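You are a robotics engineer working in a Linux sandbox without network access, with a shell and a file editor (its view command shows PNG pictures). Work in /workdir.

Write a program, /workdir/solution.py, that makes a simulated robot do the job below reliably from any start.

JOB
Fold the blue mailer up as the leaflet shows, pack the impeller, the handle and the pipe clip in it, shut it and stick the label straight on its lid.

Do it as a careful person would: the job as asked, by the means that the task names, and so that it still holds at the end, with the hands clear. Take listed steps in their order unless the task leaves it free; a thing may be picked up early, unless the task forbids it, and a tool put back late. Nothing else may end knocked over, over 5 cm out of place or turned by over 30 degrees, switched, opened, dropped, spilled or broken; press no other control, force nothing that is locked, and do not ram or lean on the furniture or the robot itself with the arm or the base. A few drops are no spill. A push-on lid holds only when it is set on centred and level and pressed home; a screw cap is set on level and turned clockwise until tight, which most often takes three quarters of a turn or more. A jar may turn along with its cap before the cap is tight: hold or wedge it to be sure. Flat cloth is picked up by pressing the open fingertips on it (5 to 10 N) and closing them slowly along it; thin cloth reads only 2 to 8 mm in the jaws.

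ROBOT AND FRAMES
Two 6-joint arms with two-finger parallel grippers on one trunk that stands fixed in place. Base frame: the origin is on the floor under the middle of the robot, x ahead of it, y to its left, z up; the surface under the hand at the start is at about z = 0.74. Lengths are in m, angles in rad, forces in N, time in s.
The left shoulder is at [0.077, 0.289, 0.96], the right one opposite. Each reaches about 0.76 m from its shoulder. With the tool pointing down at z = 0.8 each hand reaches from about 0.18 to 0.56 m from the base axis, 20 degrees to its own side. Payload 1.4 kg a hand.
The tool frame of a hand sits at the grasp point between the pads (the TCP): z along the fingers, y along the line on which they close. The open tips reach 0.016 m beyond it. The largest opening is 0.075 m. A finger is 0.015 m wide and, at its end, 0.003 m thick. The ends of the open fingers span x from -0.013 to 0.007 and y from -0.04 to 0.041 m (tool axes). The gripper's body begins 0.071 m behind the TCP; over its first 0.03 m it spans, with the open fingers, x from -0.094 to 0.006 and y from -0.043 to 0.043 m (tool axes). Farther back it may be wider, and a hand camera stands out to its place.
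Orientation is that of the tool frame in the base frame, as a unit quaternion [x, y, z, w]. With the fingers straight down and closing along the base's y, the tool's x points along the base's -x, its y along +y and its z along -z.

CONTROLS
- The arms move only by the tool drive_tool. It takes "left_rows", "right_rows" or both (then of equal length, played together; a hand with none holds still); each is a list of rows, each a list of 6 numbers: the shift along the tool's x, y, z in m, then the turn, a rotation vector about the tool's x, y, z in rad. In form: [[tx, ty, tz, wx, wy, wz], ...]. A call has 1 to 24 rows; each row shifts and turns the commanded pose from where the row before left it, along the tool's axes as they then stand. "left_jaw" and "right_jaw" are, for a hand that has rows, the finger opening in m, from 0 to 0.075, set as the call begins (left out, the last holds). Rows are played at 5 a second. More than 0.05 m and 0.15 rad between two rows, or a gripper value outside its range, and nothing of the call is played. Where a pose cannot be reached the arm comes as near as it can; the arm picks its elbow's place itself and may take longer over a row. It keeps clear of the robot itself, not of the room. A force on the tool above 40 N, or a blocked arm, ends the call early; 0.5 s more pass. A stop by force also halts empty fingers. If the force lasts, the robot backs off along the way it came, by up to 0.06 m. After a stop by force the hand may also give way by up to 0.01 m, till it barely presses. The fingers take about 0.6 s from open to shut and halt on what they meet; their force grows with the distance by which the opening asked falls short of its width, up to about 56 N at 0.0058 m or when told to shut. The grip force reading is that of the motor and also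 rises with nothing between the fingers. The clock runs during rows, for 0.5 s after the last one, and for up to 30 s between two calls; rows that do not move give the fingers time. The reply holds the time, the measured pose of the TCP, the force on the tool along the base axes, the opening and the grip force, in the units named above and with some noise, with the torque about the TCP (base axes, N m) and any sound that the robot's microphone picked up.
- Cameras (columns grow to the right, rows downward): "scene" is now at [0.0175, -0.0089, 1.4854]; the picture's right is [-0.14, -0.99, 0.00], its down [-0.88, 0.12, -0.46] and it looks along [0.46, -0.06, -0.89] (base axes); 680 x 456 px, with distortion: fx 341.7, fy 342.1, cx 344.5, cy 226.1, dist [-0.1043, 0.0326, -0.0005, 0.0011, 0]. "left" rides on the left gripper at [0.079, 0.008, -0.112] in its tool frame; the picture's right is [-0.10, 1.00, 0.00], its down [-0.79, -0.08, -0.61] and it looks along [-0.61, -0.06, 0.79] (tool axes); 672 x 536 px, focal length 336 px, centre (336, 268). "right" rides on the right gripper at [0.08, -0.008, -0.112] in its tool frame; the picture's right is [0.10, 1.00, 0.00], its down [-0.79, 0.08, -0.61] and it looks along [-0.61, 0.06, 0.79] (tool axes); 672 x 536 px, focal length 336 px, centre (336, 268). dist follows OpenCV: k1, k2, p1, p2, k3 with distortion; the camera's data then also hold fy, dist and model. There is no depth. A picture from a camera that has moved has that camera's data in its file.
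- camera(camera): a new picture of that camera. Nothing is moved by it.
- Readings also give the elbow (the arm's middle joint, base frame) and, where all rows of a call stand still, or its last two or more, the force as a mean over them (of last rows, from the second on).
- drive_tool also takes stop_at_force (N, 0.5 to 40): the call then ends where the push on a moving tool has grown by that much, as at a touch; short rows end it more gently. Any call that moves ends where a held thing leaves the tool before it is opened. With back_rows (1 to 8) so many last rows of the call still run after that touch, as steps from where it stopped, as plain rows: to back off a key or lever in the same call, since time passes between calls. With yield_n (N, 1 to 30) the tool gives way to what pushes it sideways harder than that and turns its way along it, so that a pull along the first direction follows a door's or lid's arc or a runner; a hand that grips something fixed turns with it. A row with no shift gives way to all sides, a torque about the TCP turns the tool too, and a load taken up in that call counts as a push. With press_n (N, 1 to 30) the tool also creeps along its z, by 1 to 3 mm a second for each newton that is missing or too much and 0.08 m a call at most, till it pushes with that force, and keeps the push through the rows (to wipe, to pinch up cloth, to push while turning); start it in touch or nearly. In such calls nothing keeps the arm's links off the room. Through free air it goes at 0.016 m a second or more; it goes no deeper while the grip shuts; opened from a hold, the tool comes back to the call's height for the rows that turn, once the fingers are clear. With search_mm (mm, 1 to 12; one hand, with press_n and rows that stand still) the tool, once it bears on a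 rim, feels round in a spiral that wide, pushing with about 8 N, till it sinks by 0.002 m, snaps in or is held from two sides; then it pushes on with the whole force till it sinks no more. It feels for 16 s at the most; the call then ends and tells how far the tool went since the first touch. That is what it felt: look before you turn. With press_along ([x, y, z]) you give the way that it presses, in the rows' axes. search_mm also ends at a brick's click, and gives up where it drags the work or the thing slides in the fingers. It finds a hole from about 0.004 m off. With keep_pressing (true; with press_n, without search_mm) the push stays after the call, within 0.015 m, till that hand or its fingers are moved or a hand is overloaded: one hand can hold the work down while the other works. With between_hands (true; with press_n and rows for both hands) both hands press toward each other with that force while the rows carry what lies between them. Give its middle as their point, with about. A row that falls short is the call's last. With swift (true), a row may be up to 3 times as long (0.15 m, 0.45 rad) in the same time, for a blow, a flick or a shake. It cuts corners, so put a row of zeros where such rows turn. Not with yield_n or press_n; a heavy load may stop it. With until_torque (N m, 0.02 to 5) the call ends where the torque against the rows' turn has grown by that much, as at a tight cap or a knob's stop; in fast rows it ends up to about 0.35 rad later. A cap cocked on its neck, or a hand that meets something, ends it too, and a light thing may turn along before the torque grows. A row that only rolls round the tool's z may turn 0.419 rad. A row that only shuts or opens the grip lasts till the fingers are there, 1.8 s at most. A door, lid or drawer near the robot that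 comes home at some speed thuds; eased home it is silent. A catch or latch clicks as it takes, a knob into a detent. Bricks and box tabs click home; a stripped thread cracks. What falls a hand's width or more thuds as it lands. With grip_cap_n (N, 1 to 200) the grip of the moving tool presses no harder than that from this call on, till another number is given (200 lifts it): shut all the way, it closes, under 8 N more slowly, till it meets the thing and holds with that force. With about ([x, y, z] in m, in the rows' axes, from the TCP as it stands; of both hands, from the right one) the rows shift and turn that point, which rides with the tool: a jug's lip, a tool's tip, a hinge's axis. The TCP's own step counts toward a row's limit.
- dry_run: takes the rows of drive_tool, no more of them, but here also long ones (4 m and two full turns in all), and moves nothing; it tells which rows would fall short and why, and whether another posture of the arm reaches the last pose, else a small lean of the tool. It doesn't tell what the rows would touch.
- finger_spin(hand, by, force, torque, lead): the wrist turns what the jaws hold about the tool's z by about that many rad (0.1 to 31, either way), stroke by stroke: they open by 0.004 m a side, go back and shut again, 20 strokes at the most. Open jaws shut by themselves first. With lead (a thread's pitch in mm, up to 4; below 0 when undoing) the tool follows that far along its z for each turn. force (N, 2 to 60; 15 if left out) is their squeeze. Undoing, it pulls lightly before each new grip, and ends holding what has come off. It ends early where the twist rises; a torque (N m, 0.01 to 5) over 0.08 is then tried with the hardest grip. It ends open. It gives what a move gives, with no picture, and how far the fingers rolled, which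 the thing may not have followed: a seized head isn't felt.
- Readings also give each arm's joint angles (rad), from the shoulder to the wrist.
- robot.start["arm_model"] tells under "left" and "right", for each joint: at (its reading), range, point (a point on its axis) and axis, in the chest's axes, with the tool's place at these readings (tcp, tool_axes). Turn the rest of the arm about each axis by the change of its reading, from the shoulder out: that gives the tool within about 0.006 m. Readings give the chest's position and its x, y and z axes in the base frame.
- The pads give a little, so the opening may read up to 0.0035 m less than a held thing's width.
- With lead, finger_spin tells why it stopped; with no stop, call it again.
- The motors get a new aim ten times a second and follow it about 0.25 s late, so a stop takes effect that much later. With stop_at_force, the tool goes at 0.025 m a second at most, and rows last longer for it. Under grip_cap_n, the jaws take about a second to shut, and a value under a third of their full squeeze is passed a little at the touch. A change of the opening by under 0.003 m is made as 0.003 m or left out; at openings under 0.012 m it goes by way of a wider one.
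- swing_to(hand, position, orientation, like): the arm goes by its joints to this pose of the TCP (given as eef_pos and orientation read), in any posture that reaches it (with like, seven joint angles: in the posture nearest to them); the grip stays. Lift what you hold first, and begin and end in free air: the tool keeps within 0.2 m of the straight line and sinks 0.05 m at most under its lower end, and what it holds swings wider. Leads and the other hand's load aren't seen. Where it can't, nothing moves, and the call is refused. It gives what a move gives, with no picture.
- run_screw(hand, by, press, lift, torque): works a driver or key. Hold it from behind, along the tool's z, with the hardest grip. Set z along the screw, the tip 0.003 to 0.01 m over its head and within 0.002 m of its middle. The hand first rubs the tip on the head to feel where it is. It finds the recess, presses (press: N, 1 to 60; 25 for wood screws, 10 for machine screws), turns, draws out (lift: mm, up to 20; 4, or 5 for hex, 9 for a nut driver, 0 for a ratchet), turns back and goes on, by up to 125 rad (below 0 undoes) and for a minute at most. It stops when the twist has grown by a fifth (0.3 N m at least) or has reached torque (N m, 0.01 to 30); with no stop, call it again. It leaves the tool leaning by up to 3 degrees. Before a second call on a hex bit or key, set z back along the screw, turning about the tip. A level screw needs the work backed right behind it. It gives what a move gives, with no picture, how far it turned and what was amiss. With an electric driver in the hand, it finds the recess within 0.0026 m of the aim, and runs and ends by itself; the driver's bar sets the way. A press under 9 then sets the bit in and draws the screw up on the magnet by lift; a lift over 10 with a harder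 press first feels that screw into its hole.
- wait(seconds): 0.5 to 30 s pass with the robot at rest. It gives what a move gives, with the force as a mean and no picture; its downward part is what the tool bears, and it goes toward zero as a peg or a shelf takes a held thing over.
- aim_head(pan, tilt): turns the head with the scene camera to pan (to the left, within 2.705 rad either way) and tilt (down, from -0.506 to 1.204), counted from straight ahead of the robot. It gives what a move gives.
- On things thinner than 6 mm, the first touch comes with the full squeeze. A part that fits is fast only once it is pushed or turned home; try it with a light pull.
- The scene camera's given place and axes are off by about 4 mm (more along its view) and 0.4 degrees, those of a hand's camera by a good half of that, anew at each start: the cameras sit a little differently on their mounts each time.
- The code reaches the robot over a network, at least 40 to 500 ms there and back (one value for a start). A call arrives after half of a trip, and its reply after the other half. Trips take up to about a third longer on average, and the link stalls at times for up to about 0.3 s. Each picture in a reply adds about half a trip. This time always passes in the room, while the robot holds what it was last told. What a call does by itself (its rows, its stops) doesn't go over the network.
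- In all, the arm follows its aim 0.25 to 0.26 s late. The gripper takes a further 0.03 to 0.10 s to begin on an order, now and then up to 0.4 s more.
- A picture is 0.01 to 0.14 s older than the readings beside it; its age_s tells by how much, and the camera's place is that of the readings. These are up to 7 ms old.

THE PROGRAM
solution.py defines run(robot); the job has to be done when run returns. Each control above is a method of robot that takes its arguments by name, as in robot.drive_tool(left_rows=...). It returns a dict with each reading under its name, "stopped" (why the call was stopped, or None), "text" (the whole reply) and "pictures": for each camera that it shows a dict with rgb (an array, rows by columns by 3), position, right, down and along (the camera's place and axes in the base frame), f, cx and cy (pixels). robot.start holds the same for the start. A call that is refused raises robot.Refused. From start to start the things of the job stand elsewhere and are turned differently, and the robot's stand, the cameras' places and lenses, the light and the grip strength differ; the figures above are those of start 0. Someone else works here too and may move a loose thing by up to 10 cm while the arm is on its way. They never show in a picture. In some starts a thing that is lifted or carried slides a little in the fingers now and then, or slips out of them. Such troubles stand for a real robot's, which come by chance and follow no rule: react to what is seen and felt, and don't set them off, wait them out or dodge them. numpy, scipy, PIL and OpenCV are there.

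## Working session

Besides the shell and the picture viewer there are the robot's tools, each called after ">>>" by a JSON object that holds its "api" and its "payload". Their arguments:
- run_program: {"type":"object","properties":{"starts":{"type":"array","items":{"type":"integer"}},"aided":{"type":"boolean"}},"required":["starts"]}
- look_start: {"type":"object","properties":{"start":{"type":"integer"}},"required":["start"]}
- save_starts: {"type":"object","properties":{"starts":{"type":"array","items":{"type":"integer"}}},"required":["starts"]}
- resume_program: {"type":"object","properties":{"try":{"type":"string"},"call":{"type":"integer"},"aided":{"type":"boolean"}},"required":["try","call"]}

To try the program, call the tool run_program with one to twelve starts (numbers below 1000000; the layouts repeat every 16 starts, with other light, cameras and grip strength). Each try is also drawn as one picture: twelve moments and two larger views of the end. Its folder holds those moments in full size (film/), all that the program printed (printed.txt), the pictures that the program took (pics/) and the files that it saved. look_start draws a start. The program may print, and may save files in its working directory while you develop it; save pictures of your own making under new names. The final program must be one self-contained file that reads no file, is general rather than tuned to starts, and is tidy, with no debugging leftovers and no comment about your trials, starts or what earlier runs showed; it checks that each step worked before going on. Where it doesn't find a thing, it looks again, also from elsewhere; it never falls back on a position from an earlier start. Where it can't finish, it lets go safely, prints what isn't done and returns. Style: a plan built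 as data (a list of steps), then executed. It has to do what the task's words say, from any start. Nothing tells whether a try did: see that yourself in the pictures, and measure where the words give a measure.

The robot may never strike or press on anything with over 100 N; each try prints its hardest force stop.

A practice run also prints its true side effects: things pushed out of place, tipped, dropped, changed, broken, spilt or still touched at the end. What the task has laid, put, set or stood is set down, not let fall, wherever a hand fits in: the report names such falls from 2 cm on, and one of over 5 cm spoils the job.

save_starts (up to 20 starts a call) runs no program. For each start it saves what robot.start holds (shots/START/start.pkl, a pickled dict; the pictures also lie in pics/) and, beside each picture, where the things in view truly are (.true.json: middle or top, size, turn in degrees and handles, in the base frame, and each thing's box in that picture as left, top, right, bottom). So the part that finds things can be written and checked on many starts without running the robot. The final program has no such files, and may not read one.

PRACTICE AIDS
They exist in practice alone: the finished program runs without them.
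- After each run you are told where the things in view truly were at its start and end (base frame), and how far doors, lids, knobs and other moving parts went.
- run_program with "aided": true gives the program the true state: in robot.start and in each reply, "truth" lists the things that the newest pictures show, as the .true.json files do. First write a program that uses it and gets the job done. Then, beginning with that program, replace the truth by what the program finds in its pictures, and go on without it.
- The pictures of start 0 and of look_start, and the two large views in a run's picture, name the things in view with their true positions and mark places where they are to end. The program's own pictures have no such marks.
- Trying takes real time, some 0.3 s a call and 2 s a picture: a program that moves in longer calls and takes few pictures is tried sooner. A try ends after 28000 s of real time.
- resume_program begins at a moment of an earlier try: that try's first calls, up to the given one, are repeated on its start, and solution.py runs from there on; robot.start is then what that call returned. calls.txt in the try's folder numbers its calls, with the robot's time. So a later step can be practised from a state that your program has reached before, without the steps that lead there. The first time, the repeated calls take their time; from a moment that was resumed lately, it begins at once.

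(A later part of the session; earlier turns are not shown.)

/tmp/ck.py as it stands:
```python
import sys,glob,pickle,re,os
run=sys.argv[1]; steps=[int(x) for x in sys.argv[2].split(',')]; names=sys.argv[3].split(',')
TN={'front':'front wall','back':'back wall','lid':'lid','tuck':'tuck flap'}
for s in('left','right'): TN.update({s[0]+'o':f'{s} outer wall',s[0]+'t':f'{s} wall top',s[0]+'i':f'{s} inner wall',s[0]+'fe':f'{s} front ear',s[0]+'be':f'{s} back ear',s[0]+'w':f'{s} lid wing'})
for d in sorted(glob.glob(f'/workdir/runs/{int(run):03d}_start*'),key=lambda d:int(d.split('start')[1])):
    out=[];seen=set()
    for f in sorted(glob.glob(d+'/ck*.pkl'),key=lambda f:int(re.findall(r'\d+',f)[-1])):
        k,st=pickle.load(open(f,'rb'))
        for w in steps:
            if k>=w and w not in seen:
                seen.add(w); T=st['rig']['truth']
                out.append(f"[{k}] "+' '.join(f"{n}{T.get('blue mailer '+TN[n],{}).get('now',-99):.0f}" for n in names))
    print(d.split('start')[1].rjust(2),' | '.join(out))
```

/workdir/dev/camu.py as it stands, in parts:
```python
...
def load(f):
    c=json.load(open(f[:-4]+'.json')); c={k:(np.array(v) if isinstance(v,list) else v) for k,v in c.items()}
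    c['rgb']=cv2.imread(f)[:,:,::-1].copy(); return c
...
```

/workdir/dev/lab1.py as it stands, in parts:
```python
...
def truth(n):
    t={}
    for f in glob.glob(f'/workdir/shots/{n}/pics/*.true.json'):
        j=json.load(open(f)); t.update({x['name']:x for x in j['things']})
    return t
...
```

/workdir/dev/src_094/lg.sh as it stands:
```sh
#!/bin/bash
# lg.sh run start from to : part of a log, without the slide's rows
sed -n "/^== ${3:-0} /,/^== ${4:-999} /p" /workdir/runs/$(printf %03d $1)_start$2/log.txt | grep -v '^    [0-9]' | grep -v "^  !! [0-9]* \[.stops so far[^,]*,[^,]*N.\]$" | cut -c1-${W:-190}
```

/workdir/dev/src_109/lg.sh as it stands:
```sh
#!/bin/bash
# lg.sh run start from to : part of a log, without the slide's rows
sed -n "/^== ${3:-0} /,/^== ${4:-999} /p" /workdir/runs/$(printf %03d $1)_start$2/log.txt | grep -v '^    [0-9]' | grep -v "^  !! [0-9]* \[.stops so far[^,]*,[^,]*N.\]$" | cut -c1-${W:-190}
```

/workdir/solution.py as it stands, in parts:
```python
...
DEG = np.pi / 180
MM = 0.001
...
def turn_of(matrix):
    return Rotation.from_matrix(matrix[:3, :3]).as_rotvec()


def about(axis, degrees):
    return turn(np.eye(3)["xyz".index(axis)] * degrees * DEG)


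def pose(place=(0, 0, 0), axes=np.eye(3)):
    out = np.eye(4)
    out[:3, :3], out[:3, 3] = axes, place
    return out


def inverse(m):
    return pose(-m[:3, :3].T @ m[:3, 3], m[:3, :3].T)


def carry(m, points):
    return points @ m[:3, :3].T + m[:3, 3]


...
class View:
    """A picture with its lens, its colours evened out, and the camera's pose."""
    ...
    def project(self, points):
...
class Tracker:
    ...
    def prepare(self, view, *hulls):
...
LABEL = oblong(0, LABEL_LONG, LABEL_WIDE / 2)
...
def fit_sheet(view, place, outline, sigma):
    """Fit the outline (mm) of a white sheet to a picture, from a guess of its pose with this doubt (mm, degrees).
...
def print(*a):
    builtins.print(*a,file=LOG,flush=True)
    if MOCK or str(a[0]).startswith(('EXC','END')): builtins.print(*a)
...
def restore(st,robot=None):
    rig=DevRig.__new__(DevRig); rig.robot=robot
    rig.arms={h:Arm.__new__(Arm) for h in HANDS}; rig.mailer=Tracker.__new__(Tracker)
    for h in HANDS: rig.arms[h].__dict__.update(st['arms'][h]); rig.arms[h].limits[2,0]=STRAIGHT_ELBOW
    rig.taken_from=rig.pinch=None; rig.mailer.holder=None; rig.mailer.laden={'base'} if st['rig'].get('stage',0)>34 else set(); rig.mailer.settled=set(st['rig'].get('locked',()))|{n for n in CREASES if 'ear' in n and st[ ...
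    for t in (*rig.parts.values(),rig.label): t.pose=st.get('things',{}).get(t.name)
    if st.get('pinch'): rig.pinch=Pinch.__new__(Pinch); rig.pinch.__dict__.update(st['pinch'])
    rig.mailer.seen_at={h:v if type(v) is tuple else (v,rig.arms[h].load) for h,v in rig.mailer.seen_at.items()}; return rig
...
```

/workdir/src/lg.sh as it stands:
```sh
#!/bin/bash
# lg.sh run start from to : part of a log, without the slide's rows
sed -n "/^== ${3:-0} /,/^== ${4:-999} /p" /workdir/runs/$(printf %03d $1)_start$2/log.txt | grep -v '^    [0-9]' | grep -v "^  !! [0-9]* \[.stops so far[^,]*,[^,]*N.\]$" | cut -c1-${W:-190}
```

View /workdir/runs/111_start163/film.png

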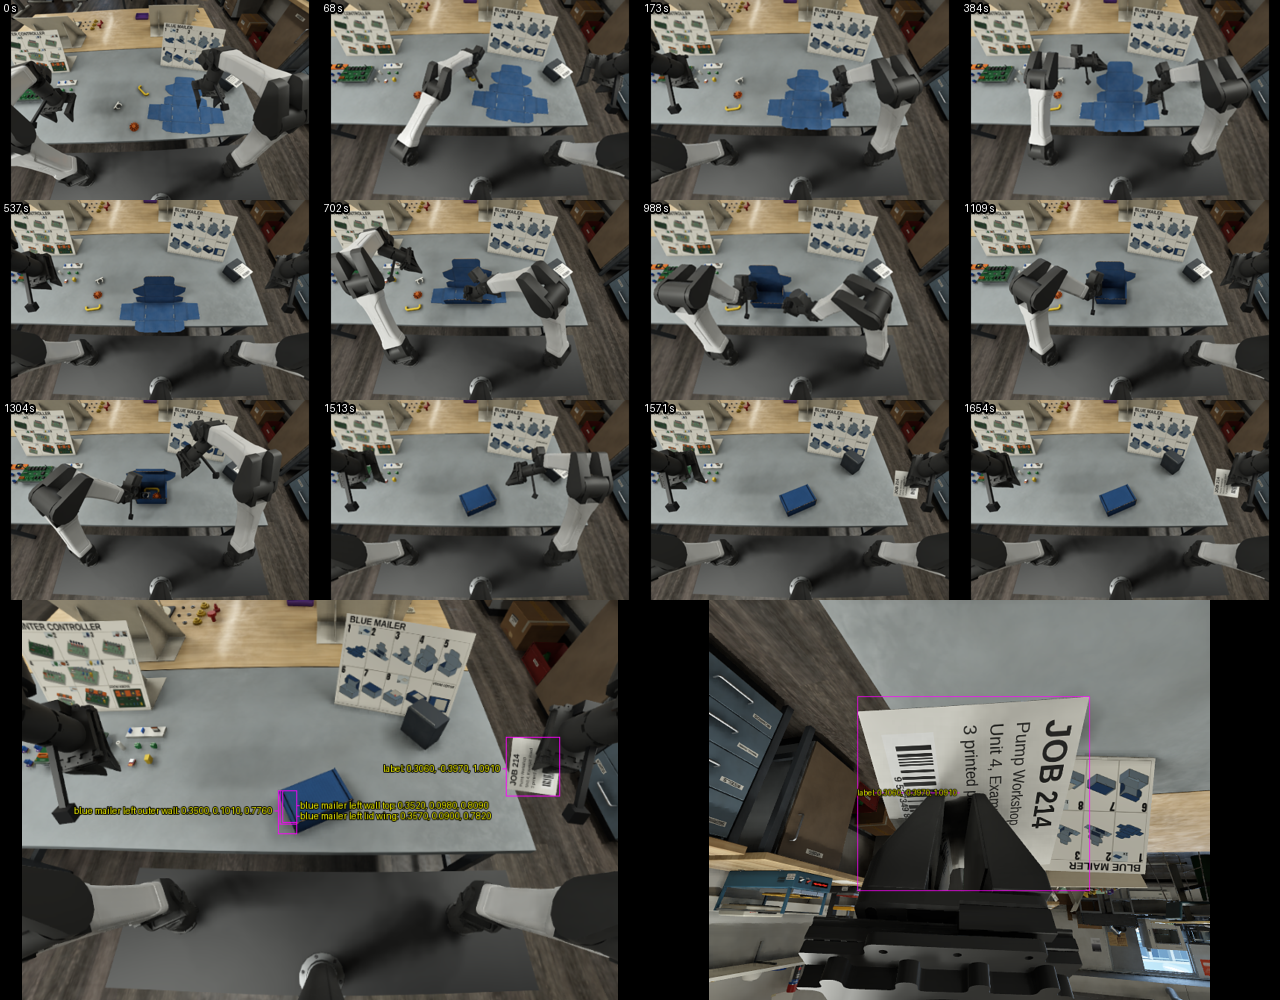

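```bash
cd /workdir/runs; for d in 110_start* 111_start*; do echo "## $d"; sed -n '/^== 54/,/^== 55/p' $d/log.txt | grep "^pinch\|label 0\|strayed\|^at\|^shut\|^peel" | sed 's/ z\[.*f\[[^]]*\]//; s/ z \[.*//' | awk '/^peel/{n++; if(n<4) next} {print}' | sed 's/ #[0-9]*//; s/L\[[^]]*\]//; s/r:\[[^]]*\]//' | head -8 | cut -c1-90 | tr '\n' '|'; echo; done
```

```text
## 110_start143
pinch 7.5 corner 1 rise 30 30|  label 0.95 [-0.4 -1.4 -0.4] [-0.1 -0.1  0. ] |at [14.3 42.2  8.4] meant [14.7 42.   9. ] |shut [14.7 42.5  9.4]  yaw-15 t0  F[1 0 0] j0.0/58 |peel [-1.3  0.9 -2. ]  yaw-19 t10  F[ 1 -1 -2] j0.0/58 |  label 0.43 [13.3 -0.3  7.5] [-0.4  0.   0.6] |
## 110_start147
pinch 7.2 corner -1 rise 30 30|  label 0.94 [-8.  -5.3  5.5] [-0.1 -0.2 -0.9] |  label 0.91 [-1.7 -1.9  0.4] [-0.1  0.   0.3] |at [ 16.6 -39.7   7.9] meant [ 14.7 -42.    9. ] |shut [ 16.2 -41.5  10. ]  yaw8 t0  F[2 0 1] j0.0/56 |peel [1.1 1.3 1. ]  yaw14 t44  F[-2  8  0] j0.0/56 |  label 0.03 [-1.   1.9 -1.6] [0.2 0.2 0.2] |
## 110_start148
pinch 6.8 corner 1 rise 45 30|  label 0.98 [-0.2 -0.9 -0.4] [ 0.1 -0.2  0. ] |at [18.7 42.6 11.3] meant [18.3 42.  12. ] |shut [19.1 42.2 11.1]  yaw-29 t0  F[-5  4  2] j0.3/48 |peel [-0.3  1.4 -0.5]  yaw-35 t45  F[-1  1 -2] j0.3/48 |  label 0.05 [-3.2  2.  -2.3] [0.1 0.5 0.1] |
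## 110_start150
pinch 7.7 corner 1 rise 30 30|  label 0.99 [-0.4 -0.7 -2.1] [ 0.2  0.1 -0.3] |at [14.9 43.4  9.8] meant [14.7 42.   9. ] |shut [15.2 42.1 10.6]  yaw-62 t0  F[1 0 1] j0.0/59 |peel [3.5 0.9 3.9]  yaw-69 t43  F[ 0 -2 -3] j0.0/59 |  label 0.04 [-0.   1.5  1.7] [ 0.1 -0.2  0.1] |
## 111_start161
pinch 9.0 corner 1 rise 30 30|  label 0.96 [-0.2 -0.6 -0.7] [ 0.2 -0.1 -0. ] |at [14.8 41.3 10.7] meant [14.7 42.   9. ] |shut [14.1 41.1 10. ]  yaw-36 t0  F[-1  1 -1] j0.0/49 |peel [-1.7 -2.6 -0.3]  yaw-43 t44  F[ 0  0 -3] j0.0/49 |  label 0.09 [-0.1  6.  -0.1] [-0.4  0.   0.6] |
## 111_start162
pinch 4.5 corner 1 rise 60 30|at [27.4 44.6 11.6] meant [24.3 42.  10.4] |shut [25.8 43.5 11.4]  yaw-33 t0  F[1 1 0] j0.0/57 |peel [-4.3 -4.1 -1.6]  yaw-38 t67  F[-3 -2 -1] j0.0/57 |  label 0.03 [ 0.   0.2 -0. ] [ 0.  -0.  -0.1] |
## 111_start163
pinch 5.4 corner -1 rise 30 30|  label 0.70 [ -2.7 -22.1  -6.3] [ 7.7 -4.   3.2] |  label 0.79 [ 5.9  4.6 -4.4] [-2.3  0.9  1.7] |  strayed right [  8.6  16.4 -54.5  18.6  15.2  11.5] [ 1.2 -1.3 -0.3] |at [ 16.1 -45.8  21.3] meant [ 14.7 -42.    9. ] |shut [ 16.2 -40.6  14.8]  yaw10 t0  F[-2  5  0] j6.5/56 |peel [ -7.5   4.9 -57.2]  yaw1 t8  F[ 0  8 -8] j4.8/56 |  label 0.42 [ 5.2 -0.8 10. ] [-0.1 -1.8 -1.6] |
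## 111_start164
pinch 6.8 corner 1 rise 45 30|at [18.3 42.4 11.9] meant [18.3 42.  12. ] |shut [18.3 42.4 11.5]  yaw-29 t0  F[-2  1  4] j0.0/49 |peel [ 1.4 -0.6  4.2]  yaw-35 t54  F[-1 -1 -2] j0.0/49 |  label 0.20 [5.4 7.2 2.9] [ 0.1 -0.7  0.4] |
## 111_start165
pinch 9.0 corner 1 rise 30 30|  label 0.95 [-1.1  2.   0.7] [-0.1  0.6  0.3] |at [14.1 43.7  9. ] meant [14.7 42.   9. ] |shut [12.4 44.6  9.7]  yaw6 t0  F[-2 -1  2] j0.0/53 |peel [ 2.2 -0.9  0.8]  yaw0 t43  F[ 0 -4 -1] j0.0/53 |  label 0.13 [-0.   8.4 -3.6] [ 0.3  0.2 -0.4] |
## 111_start166
pinch 7.5 corner 1 rise 30 30|  label 0.99 [-9.3 -3.9 -0.5] [-0.4  0.1 -1.5] box(381,19,27) e(1,0,1) |  label 0.95 [ 0.8 -0.5 -0.3] [ 0.  -0.  -0.5] |at [15.2 43.6 10.5] meant [14.7 42.   9. ] |shut [15.3 43.2 10.2]  yaw-62 t0  F[0 1 2] j0.0/54 |peel [-1.3 -1.5  0. ]  yaw-69 t44  F[-2 -1 -2] j0.0/54 |  label 0.04 [-0.   0.6 -0.6] [-0.   0.1 -0. ] |
## 111_start167
pinch 9.0 corner 1 rise 30 30|  label 0.95 [-2.4 -0.1  0.2] [-0.1  0.3 -0. ] |at [13.  44.5  8. ] meant [14.7 42.   9. ] |shut [14.6 44.  10.2]  yaw-8 t0  F[-2  2  3] j0.0/56 |peel [ 2.5 -4.3  4.4]  yaw-15 t43  F[ 0 -4 -1] j0.0/56 |  label 0.07 [-0.3  8.4 -2.8] [0.1 0.3 1.4] |
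## 111_start168
pinch 6.0 corner 1 rise 60 30|at [24.2 41.8 10.1] meant [24.3 42.  10.4] |shut [22.2 42.1 16.4]  yaw-4 t0  F[-2  3  4] j0.0/59 |peel [0.5 0.7 0.6]  yaw-8 t66  F[-1 -4  0] j0.0/59 |  label 0.03 [-0.   0.7 -0.3] [0.  0.  0.1] |
## 111_start169
pinch 8.8 corner 1 rise 30 30|at [15.4 41.6  9.8] meant [14.7 42.   9. ] |shut [14.  41.5 11.9]  yaw-47 t0  F[ 1  2 -1] j0.0/51 |peel [-0.7 -3.9  0.6]  yaw-54 t44  F[ 0 -1 -3] j0.0/52 |  label 0.05 [-0.  -6.8  0.9] [ 0.1 -0.1  0.8] |
## 111_start170
pinch 9.0 corner 1 rise 30 30|  label 0.95 [-1.   0.7  0.1] [-0.   0.2  0.2] |at [14.  42.3  9.2] meant [14.7 42.   9. ] |shut [13.6 42.3  8.8]  yaw11 t0  F[-1  4  1] j0.0/59 |peel [-2.4 -3.9  1.6]  yaw4 t43  F[ 0 -5 -1] j0.0/59 |  label 0.15 [-0.1  9.  -3.3] [ 0.2  0.1 -0.2] |
## 111_start173
pinch 9.0 corner 1 rise 30 30|  label 0.99 [-0.1 -0.1  0.6] [ 0.  -0.3  0.9] |  label 0.82 [-2.7 -1.   0.6] [-0.2  0.1 -0.4] |at [14.3 42.9  9.3] meant [14.7 42.   9. ] |shut [14.1 44.4  9.9]  yaw-19 t0  F[ 2 -1  0] j0.0/54 |peel [ 0.  -1.2  0.6]  yaw-26 t43  F[-1  0 -4] j0.0/54 |  label 0.13 [-1.2  0.7 -0.5] [ 0.2  0.1 -0.6] |
## 111_start175
pinch 7.5 corner 1 rise 30 30|  label 0.97 [ 1.  -1.2 -0. ] [-0.2 -0.7 -0. ] |at [15.7 40.3 11.1] meant [14.7 42.   9. ] |shut [14.1 41.6 12.5]  yaw-16 t0  F[1 1 0] j0.2/56 |peel [-1.8  2.5  1.3]  yaw-20 t11  F[-1  0 -2] j0.2/57 |  label 0.38 [11.8  0.9  6.8] [-0.2  0.   0.2] |
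```

```bash
cd /tmp; cat > /tmp/lp.py <<'E'
import sys,pickle,os; os.chdir('/tmp'); sys.path.insert(0,'/workdir'); import solution as S, numpy as np, cv2
run,st=sys.argv[1].split(':'); ims=[]
for n in sys.argv[2:]:
    c,pic,state,fresh=pickle.load(open(f'/workdir/runs/{int(run):03d}_start{st}/look{int(n):03d}.pkl','rb'))
    im=np.ascontiguousarray(np.asarray(pic['rgb'])[...,::-1]); im=cv2.copyMakeBorder(im,0,536-im.shape[0],0,680-im.shape[1],0); ims.append(im)
while len(ims)%2: ims.append(ims[0]*0)
cv2.imwrite('/tmp/m.png',np.vstack([np.hstack(ims[k:k+2]) for k in range(0,len(ims),2)]))
E
python3 /tmp/lp.py 111:163 781 784 795 779
```

```text
(no output)
```

View /tmp/m.png

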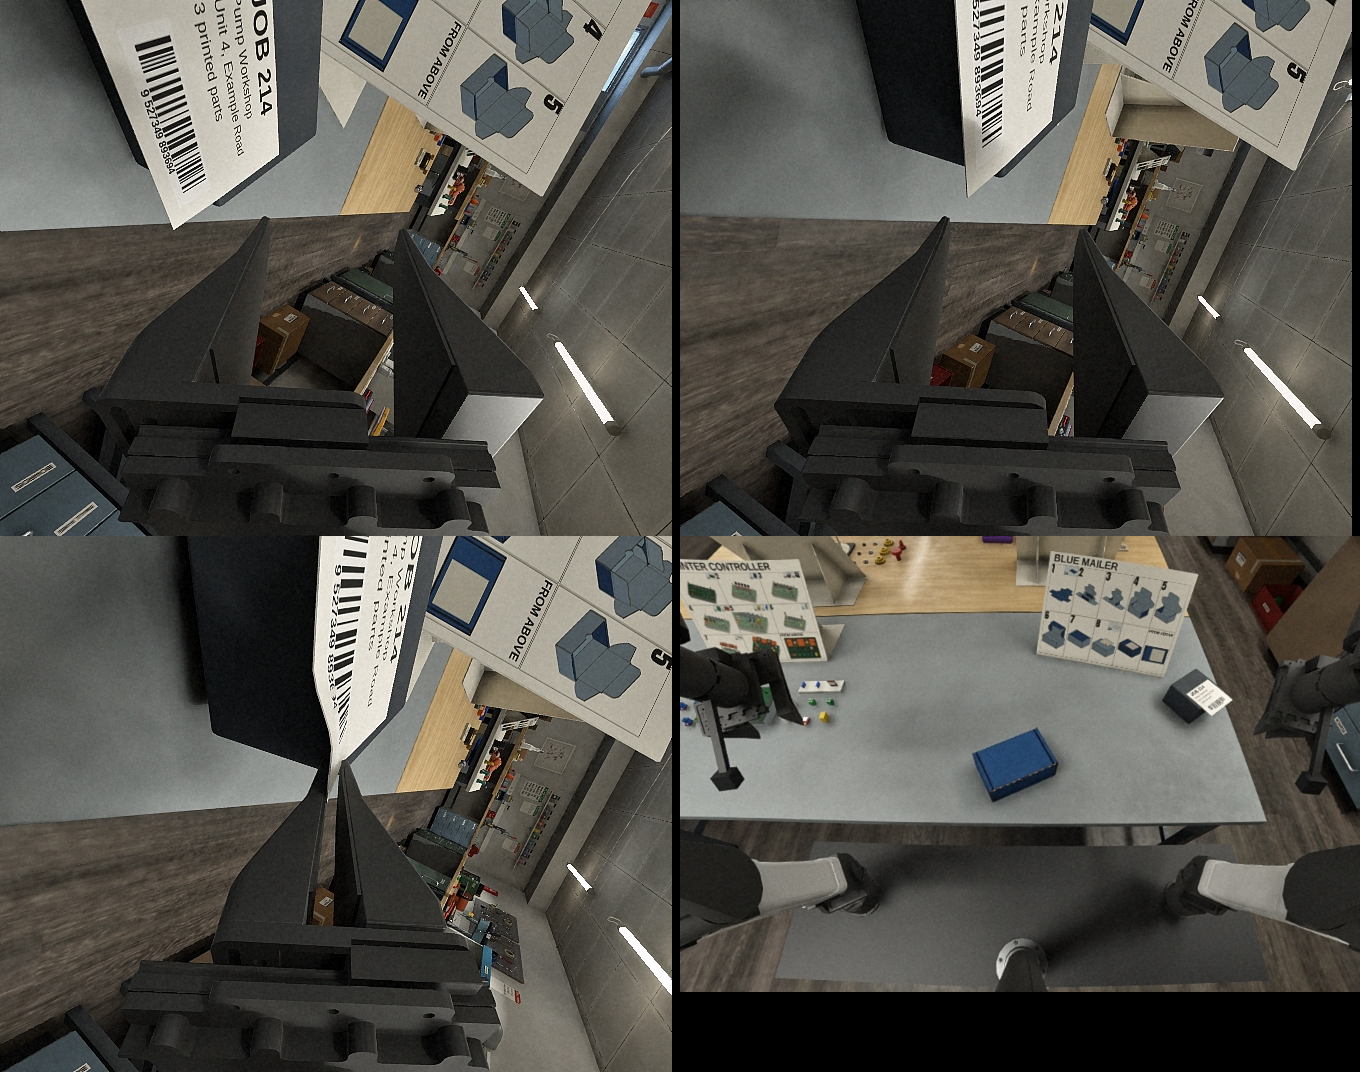

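```bash
cd /tmp; cat > /tmp/fs.py <<'E'
import sys,pickle,os; os.chdir('/tmp'); sys.path.insert(0,'/workdir'); import solution as S, numpy as np, cv2
from solution import *
def load(run,st,n):
    c,pic,state,fresh=pickle.load(open(f'/workdir/runs/{int(run):03d}_start{st}/look{int(n):03d}.pkl','rb'))
    rig=restore(state); v=View(c,pic); rig.mailer.prepare(v); return rig,v,pic
def draw(im,v,p,col):
    o=np.c_[LABEL,np.zeros(4)]*MM; pts=np.vstack([np.linspace(a,b,20) for a,b in zip(o,np.roll(o,-1,0))])
    cv2.polylines(im,[v.project(carry(p,pts)).astype(np.int32)],True,col,1)
if __name__=='__main__':
    run,st=sys.argv[1].split(':'); ims=[]
    for n,doubt in zip(sys.argv[2:],(12,4,5)):
        rig,v,pic=load(run,st,n); im=np.ascontiguousarray(np.asarray(pic['rgb'])[...,::-1])
        f,share=fit_sheet(v,rig.label.pose,LABEL,np.multiply(doubt,(1,1,0.8,0.3,0.3,0.4)))
        draw(im,v,rig.label.pose,(0,0,255)); draw(im,v,f,(0,255,0)); ims.append(im); print(share)
        T=rig.truth['label']; tp=pose(T['centre'],about('z',T['yaw']+90))@pose((-0.0455,0,0)); print('prior-true',(inverse(tp)@rig.label.pose)[:3,3]*1e3,turn_of(inverse(tp)@rig.label.pose)/DEG,'fit-true',(inverse(tp)@f)[:3,3]*1e3,turn_of(inverse(tp)@f)/DEG)
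    cv2.imwrite('/tmp/m.png',np.hstack(ims))
E
python3 /tmp/fs.py 111:163 781 784
```

```text
(no output)
```

View /tmp/m.png

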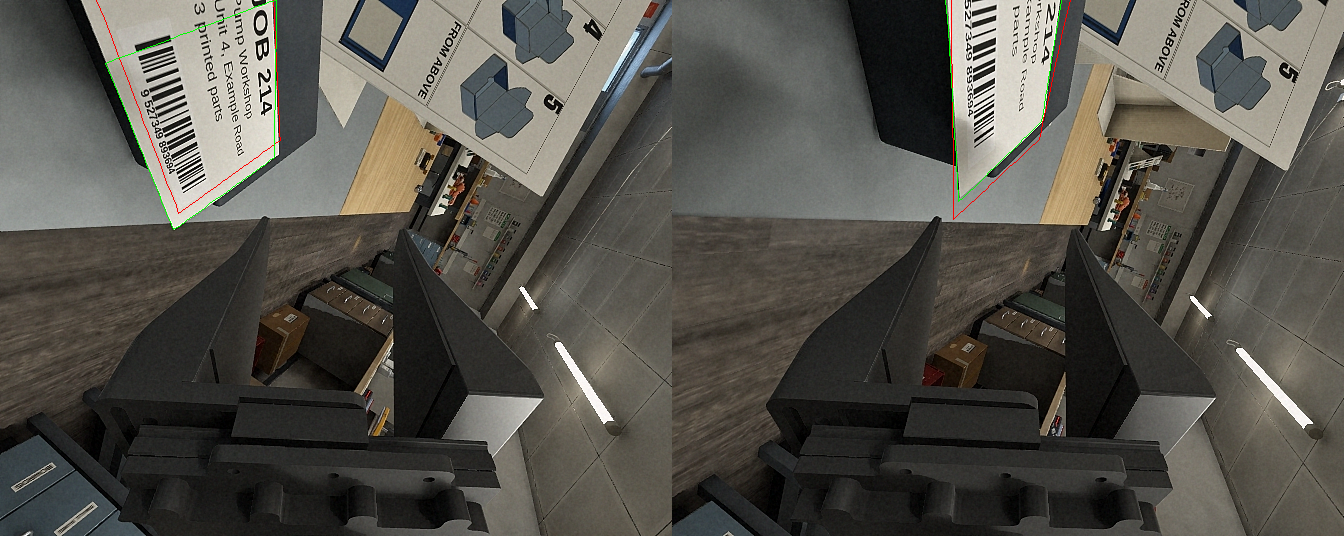

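```bash
cd /workdir/runs; for d in 110_start* 111_start*; do awk -v d=$d '/^==/{s=$2" "$3} /strayed/{print d,s,$0}' $d/log.txt | sed 's/ #.*//' | cut -c1-150; done; cd ../src; W=160 ./lg.sh 111 170 15 24 | grep -v "left the tool"
```

```text
110_start143 18 right_back   strayed left [  3.6   9.2  30.4 -37.6  11.6  26.4] [ 1.2 -2.5  2.3]
110_start143 26 fold_ear   strayed right [  1.   18.1  -4.9 -35.5 -24.   20.2] [ 1.1  0.3 -1.1]
110_start143 40 pack   strayed left [ -8.2 -43.1  23.2 -18.5  -1.7  13.1] [ 2.6  1.5 -0.2]
110_start143 52 shut_lid   strayed left [  3.4  32.8 -38.5  26.3 -12.2  10.5] [ 0.3 -1.5  1.4]
110_start147 2 clear_away   strayed left [  4.4  38.  -18.1   4.8  14.9  12.5] [-0.3  3.6 -0.3]
110_start147 55 lay_label   strayed left [ -1.5  27.4   4.9 -38.1  11.5   4.9] [-9.5  4.5 -5.1]
110_start148 7 lift_back   strayed left [  8.4   8.9   5.1 -36.1  13.5  19.9] [-0.8  1.  -0.8]
110_start148 29 curl_wall   strayed right [ -0.8  20.    9.2 -43.5 -21.8  24.5] [-2.4 -1.3 -1.5]
110_start150 52 shut_lid   strayed left [  1.7  33.3 -52.9  11.2  -4.5  12.7] [-6.   3.6  1.7]
110_start150 56 press_label   strayed left [  8.6  30.1 -38.1  27.9  10.7  12. ] [0.2 1.7 1. ]
111_start162 5 lay_out   strayed left [  2.8  -0.2  41.3 -31.6   7.2  -6.9] [ 0.7  1.4 -0.1]
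111_start162 27 fold_ear   strayed right [ -1.7  16.9  17.  -37.5  -8.3  11. ] [-0.4 -4.  -5.7]
111_start162 55 lay_label   strayed right [ -2.   15.6  25.7 -43.5  28.  -13.1] [1.3 4.  7.7]
111_start162 55 lay_label   strayed right [  8.3  17.8 -16.5  33.9  18.5  21.9] [ 3.2 -2.   0.7]
111_start163 52 shut_lid   strayed left [ -1.9 -16.2  44.1  23.6  -5.6  12.5] [14.3 -3.9 -2.4]
111_start163 54 take_label   strayed right [  8.6  16.4 -54.5  18.6  15.2  11.5] [ 1.2 -1.3 -0.3]
111_start166 51 pin_box   strayed right [  6.6   3.7  26.3 -39.9 -16.5  32.4] [ 0.6 -2.3 -6.2]
111_start167 43 fold_tuck   strayed right [  4.7   9.4  28.6 -36.   20.   16.3] [-1.2 -0.3  3. ]
111_start167 52 shut_lid   strayed left [  3.9  34.1 -51.7  10.1  -0.1   6.9] [-1.3  2.8  1.3]
111_start168 8 raise_back   strayed left [  2.4  26.7 -11.6 -36.3  12.9  27.8] [-3.3 -1.1  1.7]
111_start168 14 right_back   strayed left [ -0.8  17.7  30.2 -38.3  16.3  22.8] [-1.1 -2.2  1.7]
111_start168 56 press_label   strayed left [  3.4  28.5 -38.5  23.2  12.4   6.6] [-0.8  1.3 -0.3]
111_start169 8 raise_back   strayed left [  6.1 -33.5  17.6 -43.7  14.3  33.6] [-5.7 -5.2 -7.1]
111_start169 14 right_back   strayed left [  5.2  -7.9  49.1 -32.4  18.1  10.7] [ 2.3 -4.2 -1.4]
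111_start169 29 curl_wall   strayed right [ -2.3  11.3   9.1 -38.6 -17.5  21.2] [-1.1 -0.7 -3.3]
111_start170 8 raise_back   strayed left [  5.6  18.4  11.2 -54.1  15.1  23.8] [-0.5  1.6  1.2]
111_start170 51 pin_box   strayed right [  4.4   8.1  -1.5  32.1  16.8 -20.2] [ 2.1  0.5 -0.3]
111_start170 52 shut_lid   strayed left [ -6.3   9.8 -15.   45.6  -8.9   1.9] [ 8.6 -3.3 -1.2]
111_start173 52 shut_lid   strayed left [-1.3 14.7 -8.5 33.9  2.2 11.3] [ 6.9 -3.4  4.3]
111_start173 56 press_label   strayed left [  3.8  26.4 -38.2  29.2  10.4   9.5] [-1.5  1.2 -2.6]
111_start175 5 lay_out   strayed right [ 13.4  19.4  42.4 -25.6  -4.2  29. ] [10.  -2.   7.9]
111_start175 14 right_back   strayed left [  7.5  18.1  28.8 -39.5  14.3  15.4] [1.1 2.  0. ]
== 15 fold_ear left back @322 t=678
  ear at -7 was -8 true -5.6 #325 
  arc 148 now 148 b-2 shift[-5.8 -1.6 -2.5] #336 l:[35.2 57.9 26.2] F[-4  1  3] j0.0/44 back=67 lbe=144
  measure back likely 72 -> 66.4+-0.6 true 67.0 #342 box(437,76,-1) e(-4,6,1) lbe=86
  measure left back ear likely 85 -> 86.0+-0.6 true 85.6 #343 
== 16 fold_ear left front @343 t=722
  ear at -2 was -0 true 0.0 #346 
  arc 148 now 147 b-0 shift[-0.7  0.9 -5.2] #357 l:[-28.7  57.4  34. ] F[-3  1  2] j0.0/43 box(439,74,-2) e(-5,7,1) lfe=138
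  measure left front ear likely 85 -> 83.3+-1.3 true 82.1 #362 lfe=82
== 17 lift_wall left 137 18 @362 t=764
rolled [17.7 -1.8 -0.3] li99 lo78 b43 ro10 ri2 #367 l:[-22.8 248.2  28.9] F[1 0 1] j0.0/44 r:[-54.2 -44.3  75.6] F[2 2 3] j2.4/60 box(437,68,-1,t16) e(-4,16,-0)
under #368 l:[ -9.3 183.9  48.4] F[-4 -2  2] j0.0/43 box(437,68,-1,t17) e(-4,16,-0) rfe=2
lifted #372 l:[ -1.2 134.2 110.9] F[ 2  3 -3] j0.0/44 r:[-54.1 -25.9  40.3] F[-4 -5 10] j2.4/59 box(437,71,-2) e(-7,10,1) lfe=85 li=6 lo=63 lt=7 ro=1
  measure left outer likely 30 -> 31.9+-0.2 true 30.5 #374 lfe=82 li=1 lo=30 rt=1
== 18 right_back left @375 t=791
  arc 92 now 92 b0 shift[ 3.7  2.2 -2.2] #383 l:[ 64.1  57.7 203.6] F[ 2  0 -3] j0.0/44 box(437,71,-2) e(-5,6,1) back=91
  measure back likely 86 -> 85.4+-0.8 true 85.7 #386 back=86
== 19 right_front right @386 t=813
front righted #387 r:[-58.3 -21.2  41.2] F[1 1 9] j2.4/60 front=82
== 20 curl_wall left @387 t=815
up #392 l:[ -1.8  98.2 122.1] F[ 3  1 -1] j0.0/44 lbe=89 lfe=88 li=4 lo=84 lt=4
== 21 wipe_wall left @395 t=831
wipe 57 48 [ 0.9 -0.  -3.3] #396 l:[-5.5 64.9 72.9] F[0 2 0] j48.3/0 lbe=93 lfe=91 li=13 lo=90 lt=66
wipe 56 38 [ 1.7 -0.  -3.5] #397 l:[-5.5 66.5 61.1] F[-3  3  4] j38.6/1 li=39 lt=69
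wipe 50 34 [ 3.6 -0.1 -0.9] #398 l:[-3.6 67.5 46.1] F[-2  4  5] j32.1/1 li=71
wipe 40 32 [ 7.4 -0.2  3.6] #399 l:[ 1.2 67.8 32.5] F[-1  2  5] j32.1/1 lbe=90 li=83
wipe 28 30 [11.2 -0.3  7.2] #400 l:[ 9.9 70.8 22. ] F[-2  2  4] j29.4/1 li=92 lt=67
wipe 20 30 [13.9 -0.3  8.7] #401 l:[17.8 71.5 17.5] F[-4  2  6] j29.4/1 box(438,70,-3) e(-5,7,1) lfe=90 li=95
wipe 19 30 [17.  -0.4  9.7] #402 l:[17.6 71.4 17.3] F[-6  1  7] j29.4/2 
== 22 lock_wall left @402 t=843
close #403 l:[17.5 77.3 20.5] F[ 3  2 -5] j8.6/41 box(438,68,-3,t1) e(-5,7,1) li=113
press 20 #404 l:[13.4 83.3 11.8] F[ 0 -1 26] j8.4/41 box(438,68,-3) e(-5,7,1) 
eased 13 #405 l:[13.5 81.8 12. ] F[-1  0 23] j12.4/11 li=107 lt=69
eased 0 #406 l:[13.5 82.8 11.8] F[-1 -1 24] j8.6/42 li=110
eased 13 #407 l:[13.9 82.1 12.1] F[-1 -1 22] j13.0/1 li=107
eased 0 #408 l:[14.6 82.8 12.7] F[-2  0 24] j8.6/32 li=110
eased 13 #409 l:[15.1 81.6 13.1] F[-1 -1 23] j12.7/0 li=107
close #411 l:[18.2 80.5 24.5] F[ 2 -1 -1] j8.6/42 li=112 lt=68
press 22 #412 l:[13.  83.  14.8] F[-3  1 25] j8.6/42 
eased 13 #413 l:[12.5 82.6 14. ] F[-4  1 25] j12.7/1 li=109
eased 0 #414 l:[12.4 83.2 14.1] F[-4  2 25] j8.6/41 li=111 lt=69
eased 13 #415 l:[12.6 81.9 14.1] F[-2  0 25] j12.7/1 li=107
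eased 0 #416 l:[12.5 83.3 14. ] F[-4  1 25] j8.6/41 li=110
eased 13 #417 l:[12.4 82.1 13.9] F[-2  0 25] j12.7/0 li=107
close #419 l:[15.4 79.4 27.9] F[ 2  0 -4] j8.6/37 box(438,69,-2,t1) e(-5,7,0) li=111
press 23 #420 l:[ 8.8 83.9 14.5] F[-4  1 26] j8.6/37 box(438,69,-2) e(-4,7,0) 
eased 13 #421 l:[ 7.3 83.6 13.2] F[-3  0 25] j12.7/0 li=107 lt=72
eased 0 #422 l:[ 6.4 84.2 12.8] F[-3  1 24] j8.6/37 lt=74
eased 13 #423 l:[ 6.8 82.9 13.1] F[-3  0 24] j12.7/0 li=99 lt=80
  !! 424 ['heard: click, click']
eased 0 #424 l:[ 5.4 84.7 12.3] F[-2  0 25] j8.9/36 back=87
eased 13 #425 l:[ 6.2 83.  12.8] F[-2 -1 24] j12.7/0 
close #427 l:[11.6 80.2 30. ] F[ 4  0 -1] j8.9/40 box(438,69,-2,t5) e(-4,6,0) front=86 lt=82
press 23 #428 l:[ 7.2 83.  15.6] F[ 1  0 18] j8.9/41 box(438,69,-2) e(-4,6,0) front=83
eased 13 #429 l:[ 4.8 83.5 13. ] F[ 1  0 21] j12.7/0 box(438,69,-2,t1) e(-4,6,0) li=97
== 23 hold_wall left @430 t=908
wall held #432 l:[-0.2 83.7 31.8] F[ 5 -2 -1] j8.9/36 box(435,72,0,t5) e(-2,3,-2) front=87 lt=84
== 24 let_front_go right @432 t=911
```

```bash
cd /workdir/src; W=200 ./lg.sh 111 175 5 6 | head -50; python3 /tmp/ck.py 111 9,18,20,23 back,front,lt; for d in ../runs/111_start*; do echo $d $(grep -c "^root" $d/log.txt) $(sed -n '/^== 22/,/^== 23/p' $d/log.txt | grep -c eased) $(sed -n '/^== 31/,/^== 32/p' $d/log.txt | grep -c eased) $(sed -n '/^== 18/,/^== 19/p' $d/log.txt | grep -c " arc") ; done
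```

```text
== 5 lay_out @72 t=135
stroke right 9 [30.  0.  3.] [ 5.   0.  -8.7] to [439.3  50.3] -172 #72 
  check 1 0 2170 2171 0.97 #75 
  look74 right 145/177 jump 25 agree 1.00
  end [-1.4  2.3  0.1] #88 
shoved #92 box(465,27,189) e(9,3,-360) 
stroke left 3 [ -69. -205.    0.] [ 1.3 -2.2 -9.7] to [388.9  25.2] -136 #92 
  check 0 0 3675 3674 0.98 #95 
  look94 left 159/177 jump 14 agree 0.99
  end [-3.9  0.6  1.2] #105 
shoved #109 box(392,18,223) e(7,4,-360) 
stroke right 3 [ 69. 205.   0.] [ 2.2 -1.3 -9.7] to [410.4  63.2] -120 #109 
  end [ 2.5  1.5 25.6] #122 
  !! 125 ['stopped in row 16 (right hand): the arm was blocked; the commanded pose is now the measured one']
EXC 5 @126 the move was cut short: stopped in row 16 (right hand): the arm was blocked; the commanded pose is now the mea ['lay_out', 'shove', 'stroke']
Trouble in raising the back wall: the move was cut short: stopped in row 16 (right hand): the arm was blocked; the commanded pose is now the measured one.
stock front0/? back0/? lid-0/? tuck-1/0.0 lo0/? lt-0/? li-0/? lfe0/? lbe0/? lw-0/0.0 ro-1/0.0 rt1/-0.0 ri1/0.0 rfe0/0.0 rbe0/? rw-0/? #129 box(385,36,231) e(7,4,-360) 
stroke right 3 [ 69. 205.   0.] [ 4.3 -2.5 -8.7] to [397.6  81.7] -112 #129 
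  strayed right [ 13.4  19.4  42.4 -25.6  -4.2  29. ] [10.  -2.   7.9] #132 
  end [-4.3  0.7  0.1] #144 
shoved #148 box(386,53,240) e(7,4,-359) 
stroke right 3 [ 69. 205.   0.] [ 4.3 -2.5 -8.7] to [393.6  85.6] -108 #148 
  end [-14.5 -10.1 -13.7] #160 
shoved #164 box(367,57,243) e(8,4,-359) 
stroke left 3 [ 69. 205.   0.] [ 4.3 -2.5 -8.7] to [338.7 164.9] -72 #164 
  end [ 1.8  1.9 -0.3] #179 
shoved #183 box(332,147,-70) e(7,4,1) 
stroke right 3 [256.  -89.6   0. ] [ 1.3 -2.2 -9.7] to [369.6 171.7] -43 #183 
  check 0 0 2967 2968 0.98 #186 
  look185 right 95/95 jump 14 agree 1.00
  end [ 1.3 -0.9  1.1] #195 
shoved #199 box(349,158,-54) e(7,4,0) 
stroke left 3 [-83. 154.   0.] [ 1.3 -2.2 -9.7] to [292.   93.4] -32 #199 
  end [ 1.2 -1.3  0.7] #209 
shoved #213 box(298,104,-35) e(8,4,0) 
stroke left 3 [256.  -89.6   0. ] [ 5.   0.  -8.7] to [318.8 139.8] -10 #213 
  end [-0.5 -2.3 -0.4] #225 
shoved #229 box(317,128,-14) e(8,4,0) 
stroke left 8 [ 30. 200.   3.] [ 0.9 -1.4 -9.9] to [325.  42.] 0 #229 
stroke right 8 [  30. -200.    3.] [ 0.9  1.4 -9.9] to [325.  42.] 0 #234 
  end [ 0.6 -1.   0.3] [ 1.3  1.9 -0.2] #243 
shoved #250 box(316,55,-4) e(7,6,1) 
== 4 step_back @250 t=501
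back #253 
== 5 lay_out @253 t=505
stroke left 8 [ 30. 200.   3.] [ 0.9 -1.4 -9.9] to [325.  42.] -0 #253 
stroke right 8 [  30. -200.    3.] [ 0.9  1.4 -9.9] to [325.  42.] -0 #258 
  end [-5.2 -3.  -2.1] [2.5 2.5 0. ] #268 
shoved #275 box(319,42,-2) e(7,5,1) 
== 6 prise_wing left @275 t=545
161 [9] back87 front0 lt-0 | [18] back70 front85 lt7 | [20] back87 front88 lt7 | [23] back88 front88 lt92
162 [9] back89 front0 lt-0 | [18] back74 front85 lt7 | [20] back88 front88 lt7 | [23] back88 front89 lt90
163 [9] back86 front-0 lt-0 | [18] back68 front85 lt7 | [20] back86 front87 lt7 | [23] back88 front88 lt91
164 [9] back84 front0 lt-0 | [18] back67 front85 lt1 | [20] back84 front88 lt1 | [23] back88 front90 lt91
165 [9] back86 front0 lt-0 | [18] back67 front85 lt6 | [20] back86 front87 lt6 | [23] back87 front88 lt95
166 [9] back85 front-0 lt-0 | [18] back71 front86 lt1 | [20] back86 front88 lt1 | [23] back88 front89 lt93
167 [9] back84 front0 lt-0 | [18] back69 front85 lt7 | [20] back84 front88 lt7 | [23] back88 front89 lt92
168 [9] back88 front-0 lt-0 | [18] back72 front86 lt7 | [20] back88 front88 lt7 | [23] back88 front89 lt91
169 [9] back87 front-0 lt-0 | [18] back72 front85 lt7 | [20] back87 front87 lt7 | [23] back88 front88 lt93
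170 [9] back85 front-0 lt-0 | [18] back67 front85 lt7 | [20] back86 front82 lt7 | [23] back88 front86 lt83
173 [9] back88 front-0 lt-0 | [18] back74 front84 lt7 | [20] back88 front88 lt7 | [23] back88 front89 lt93
175 [9] back86 front-0 lt-0 | [18] back73 front85 lt7 | [20] back86 front87 lt7 | [23] back88 front88 lt91
../runs/111_start161 3 1 1 1
../runs/111_start162 3 3 1 1
../runs/111_start163 3 1 1 1
../runs/111_start164 2 1 1 1
../runs/111_start165 3 1 1 1
../runs/111_start166 2 1 3 1
../runs/111_start167 3 1 1 1
../runs/111_start168 3 3 1 1
../runs/111_start169 3 1 3 1
../runs/111_start170 3 16 1 1
../runs/111_start173 4 1 1 1
../runs/111_start175 2 1 1 1
```

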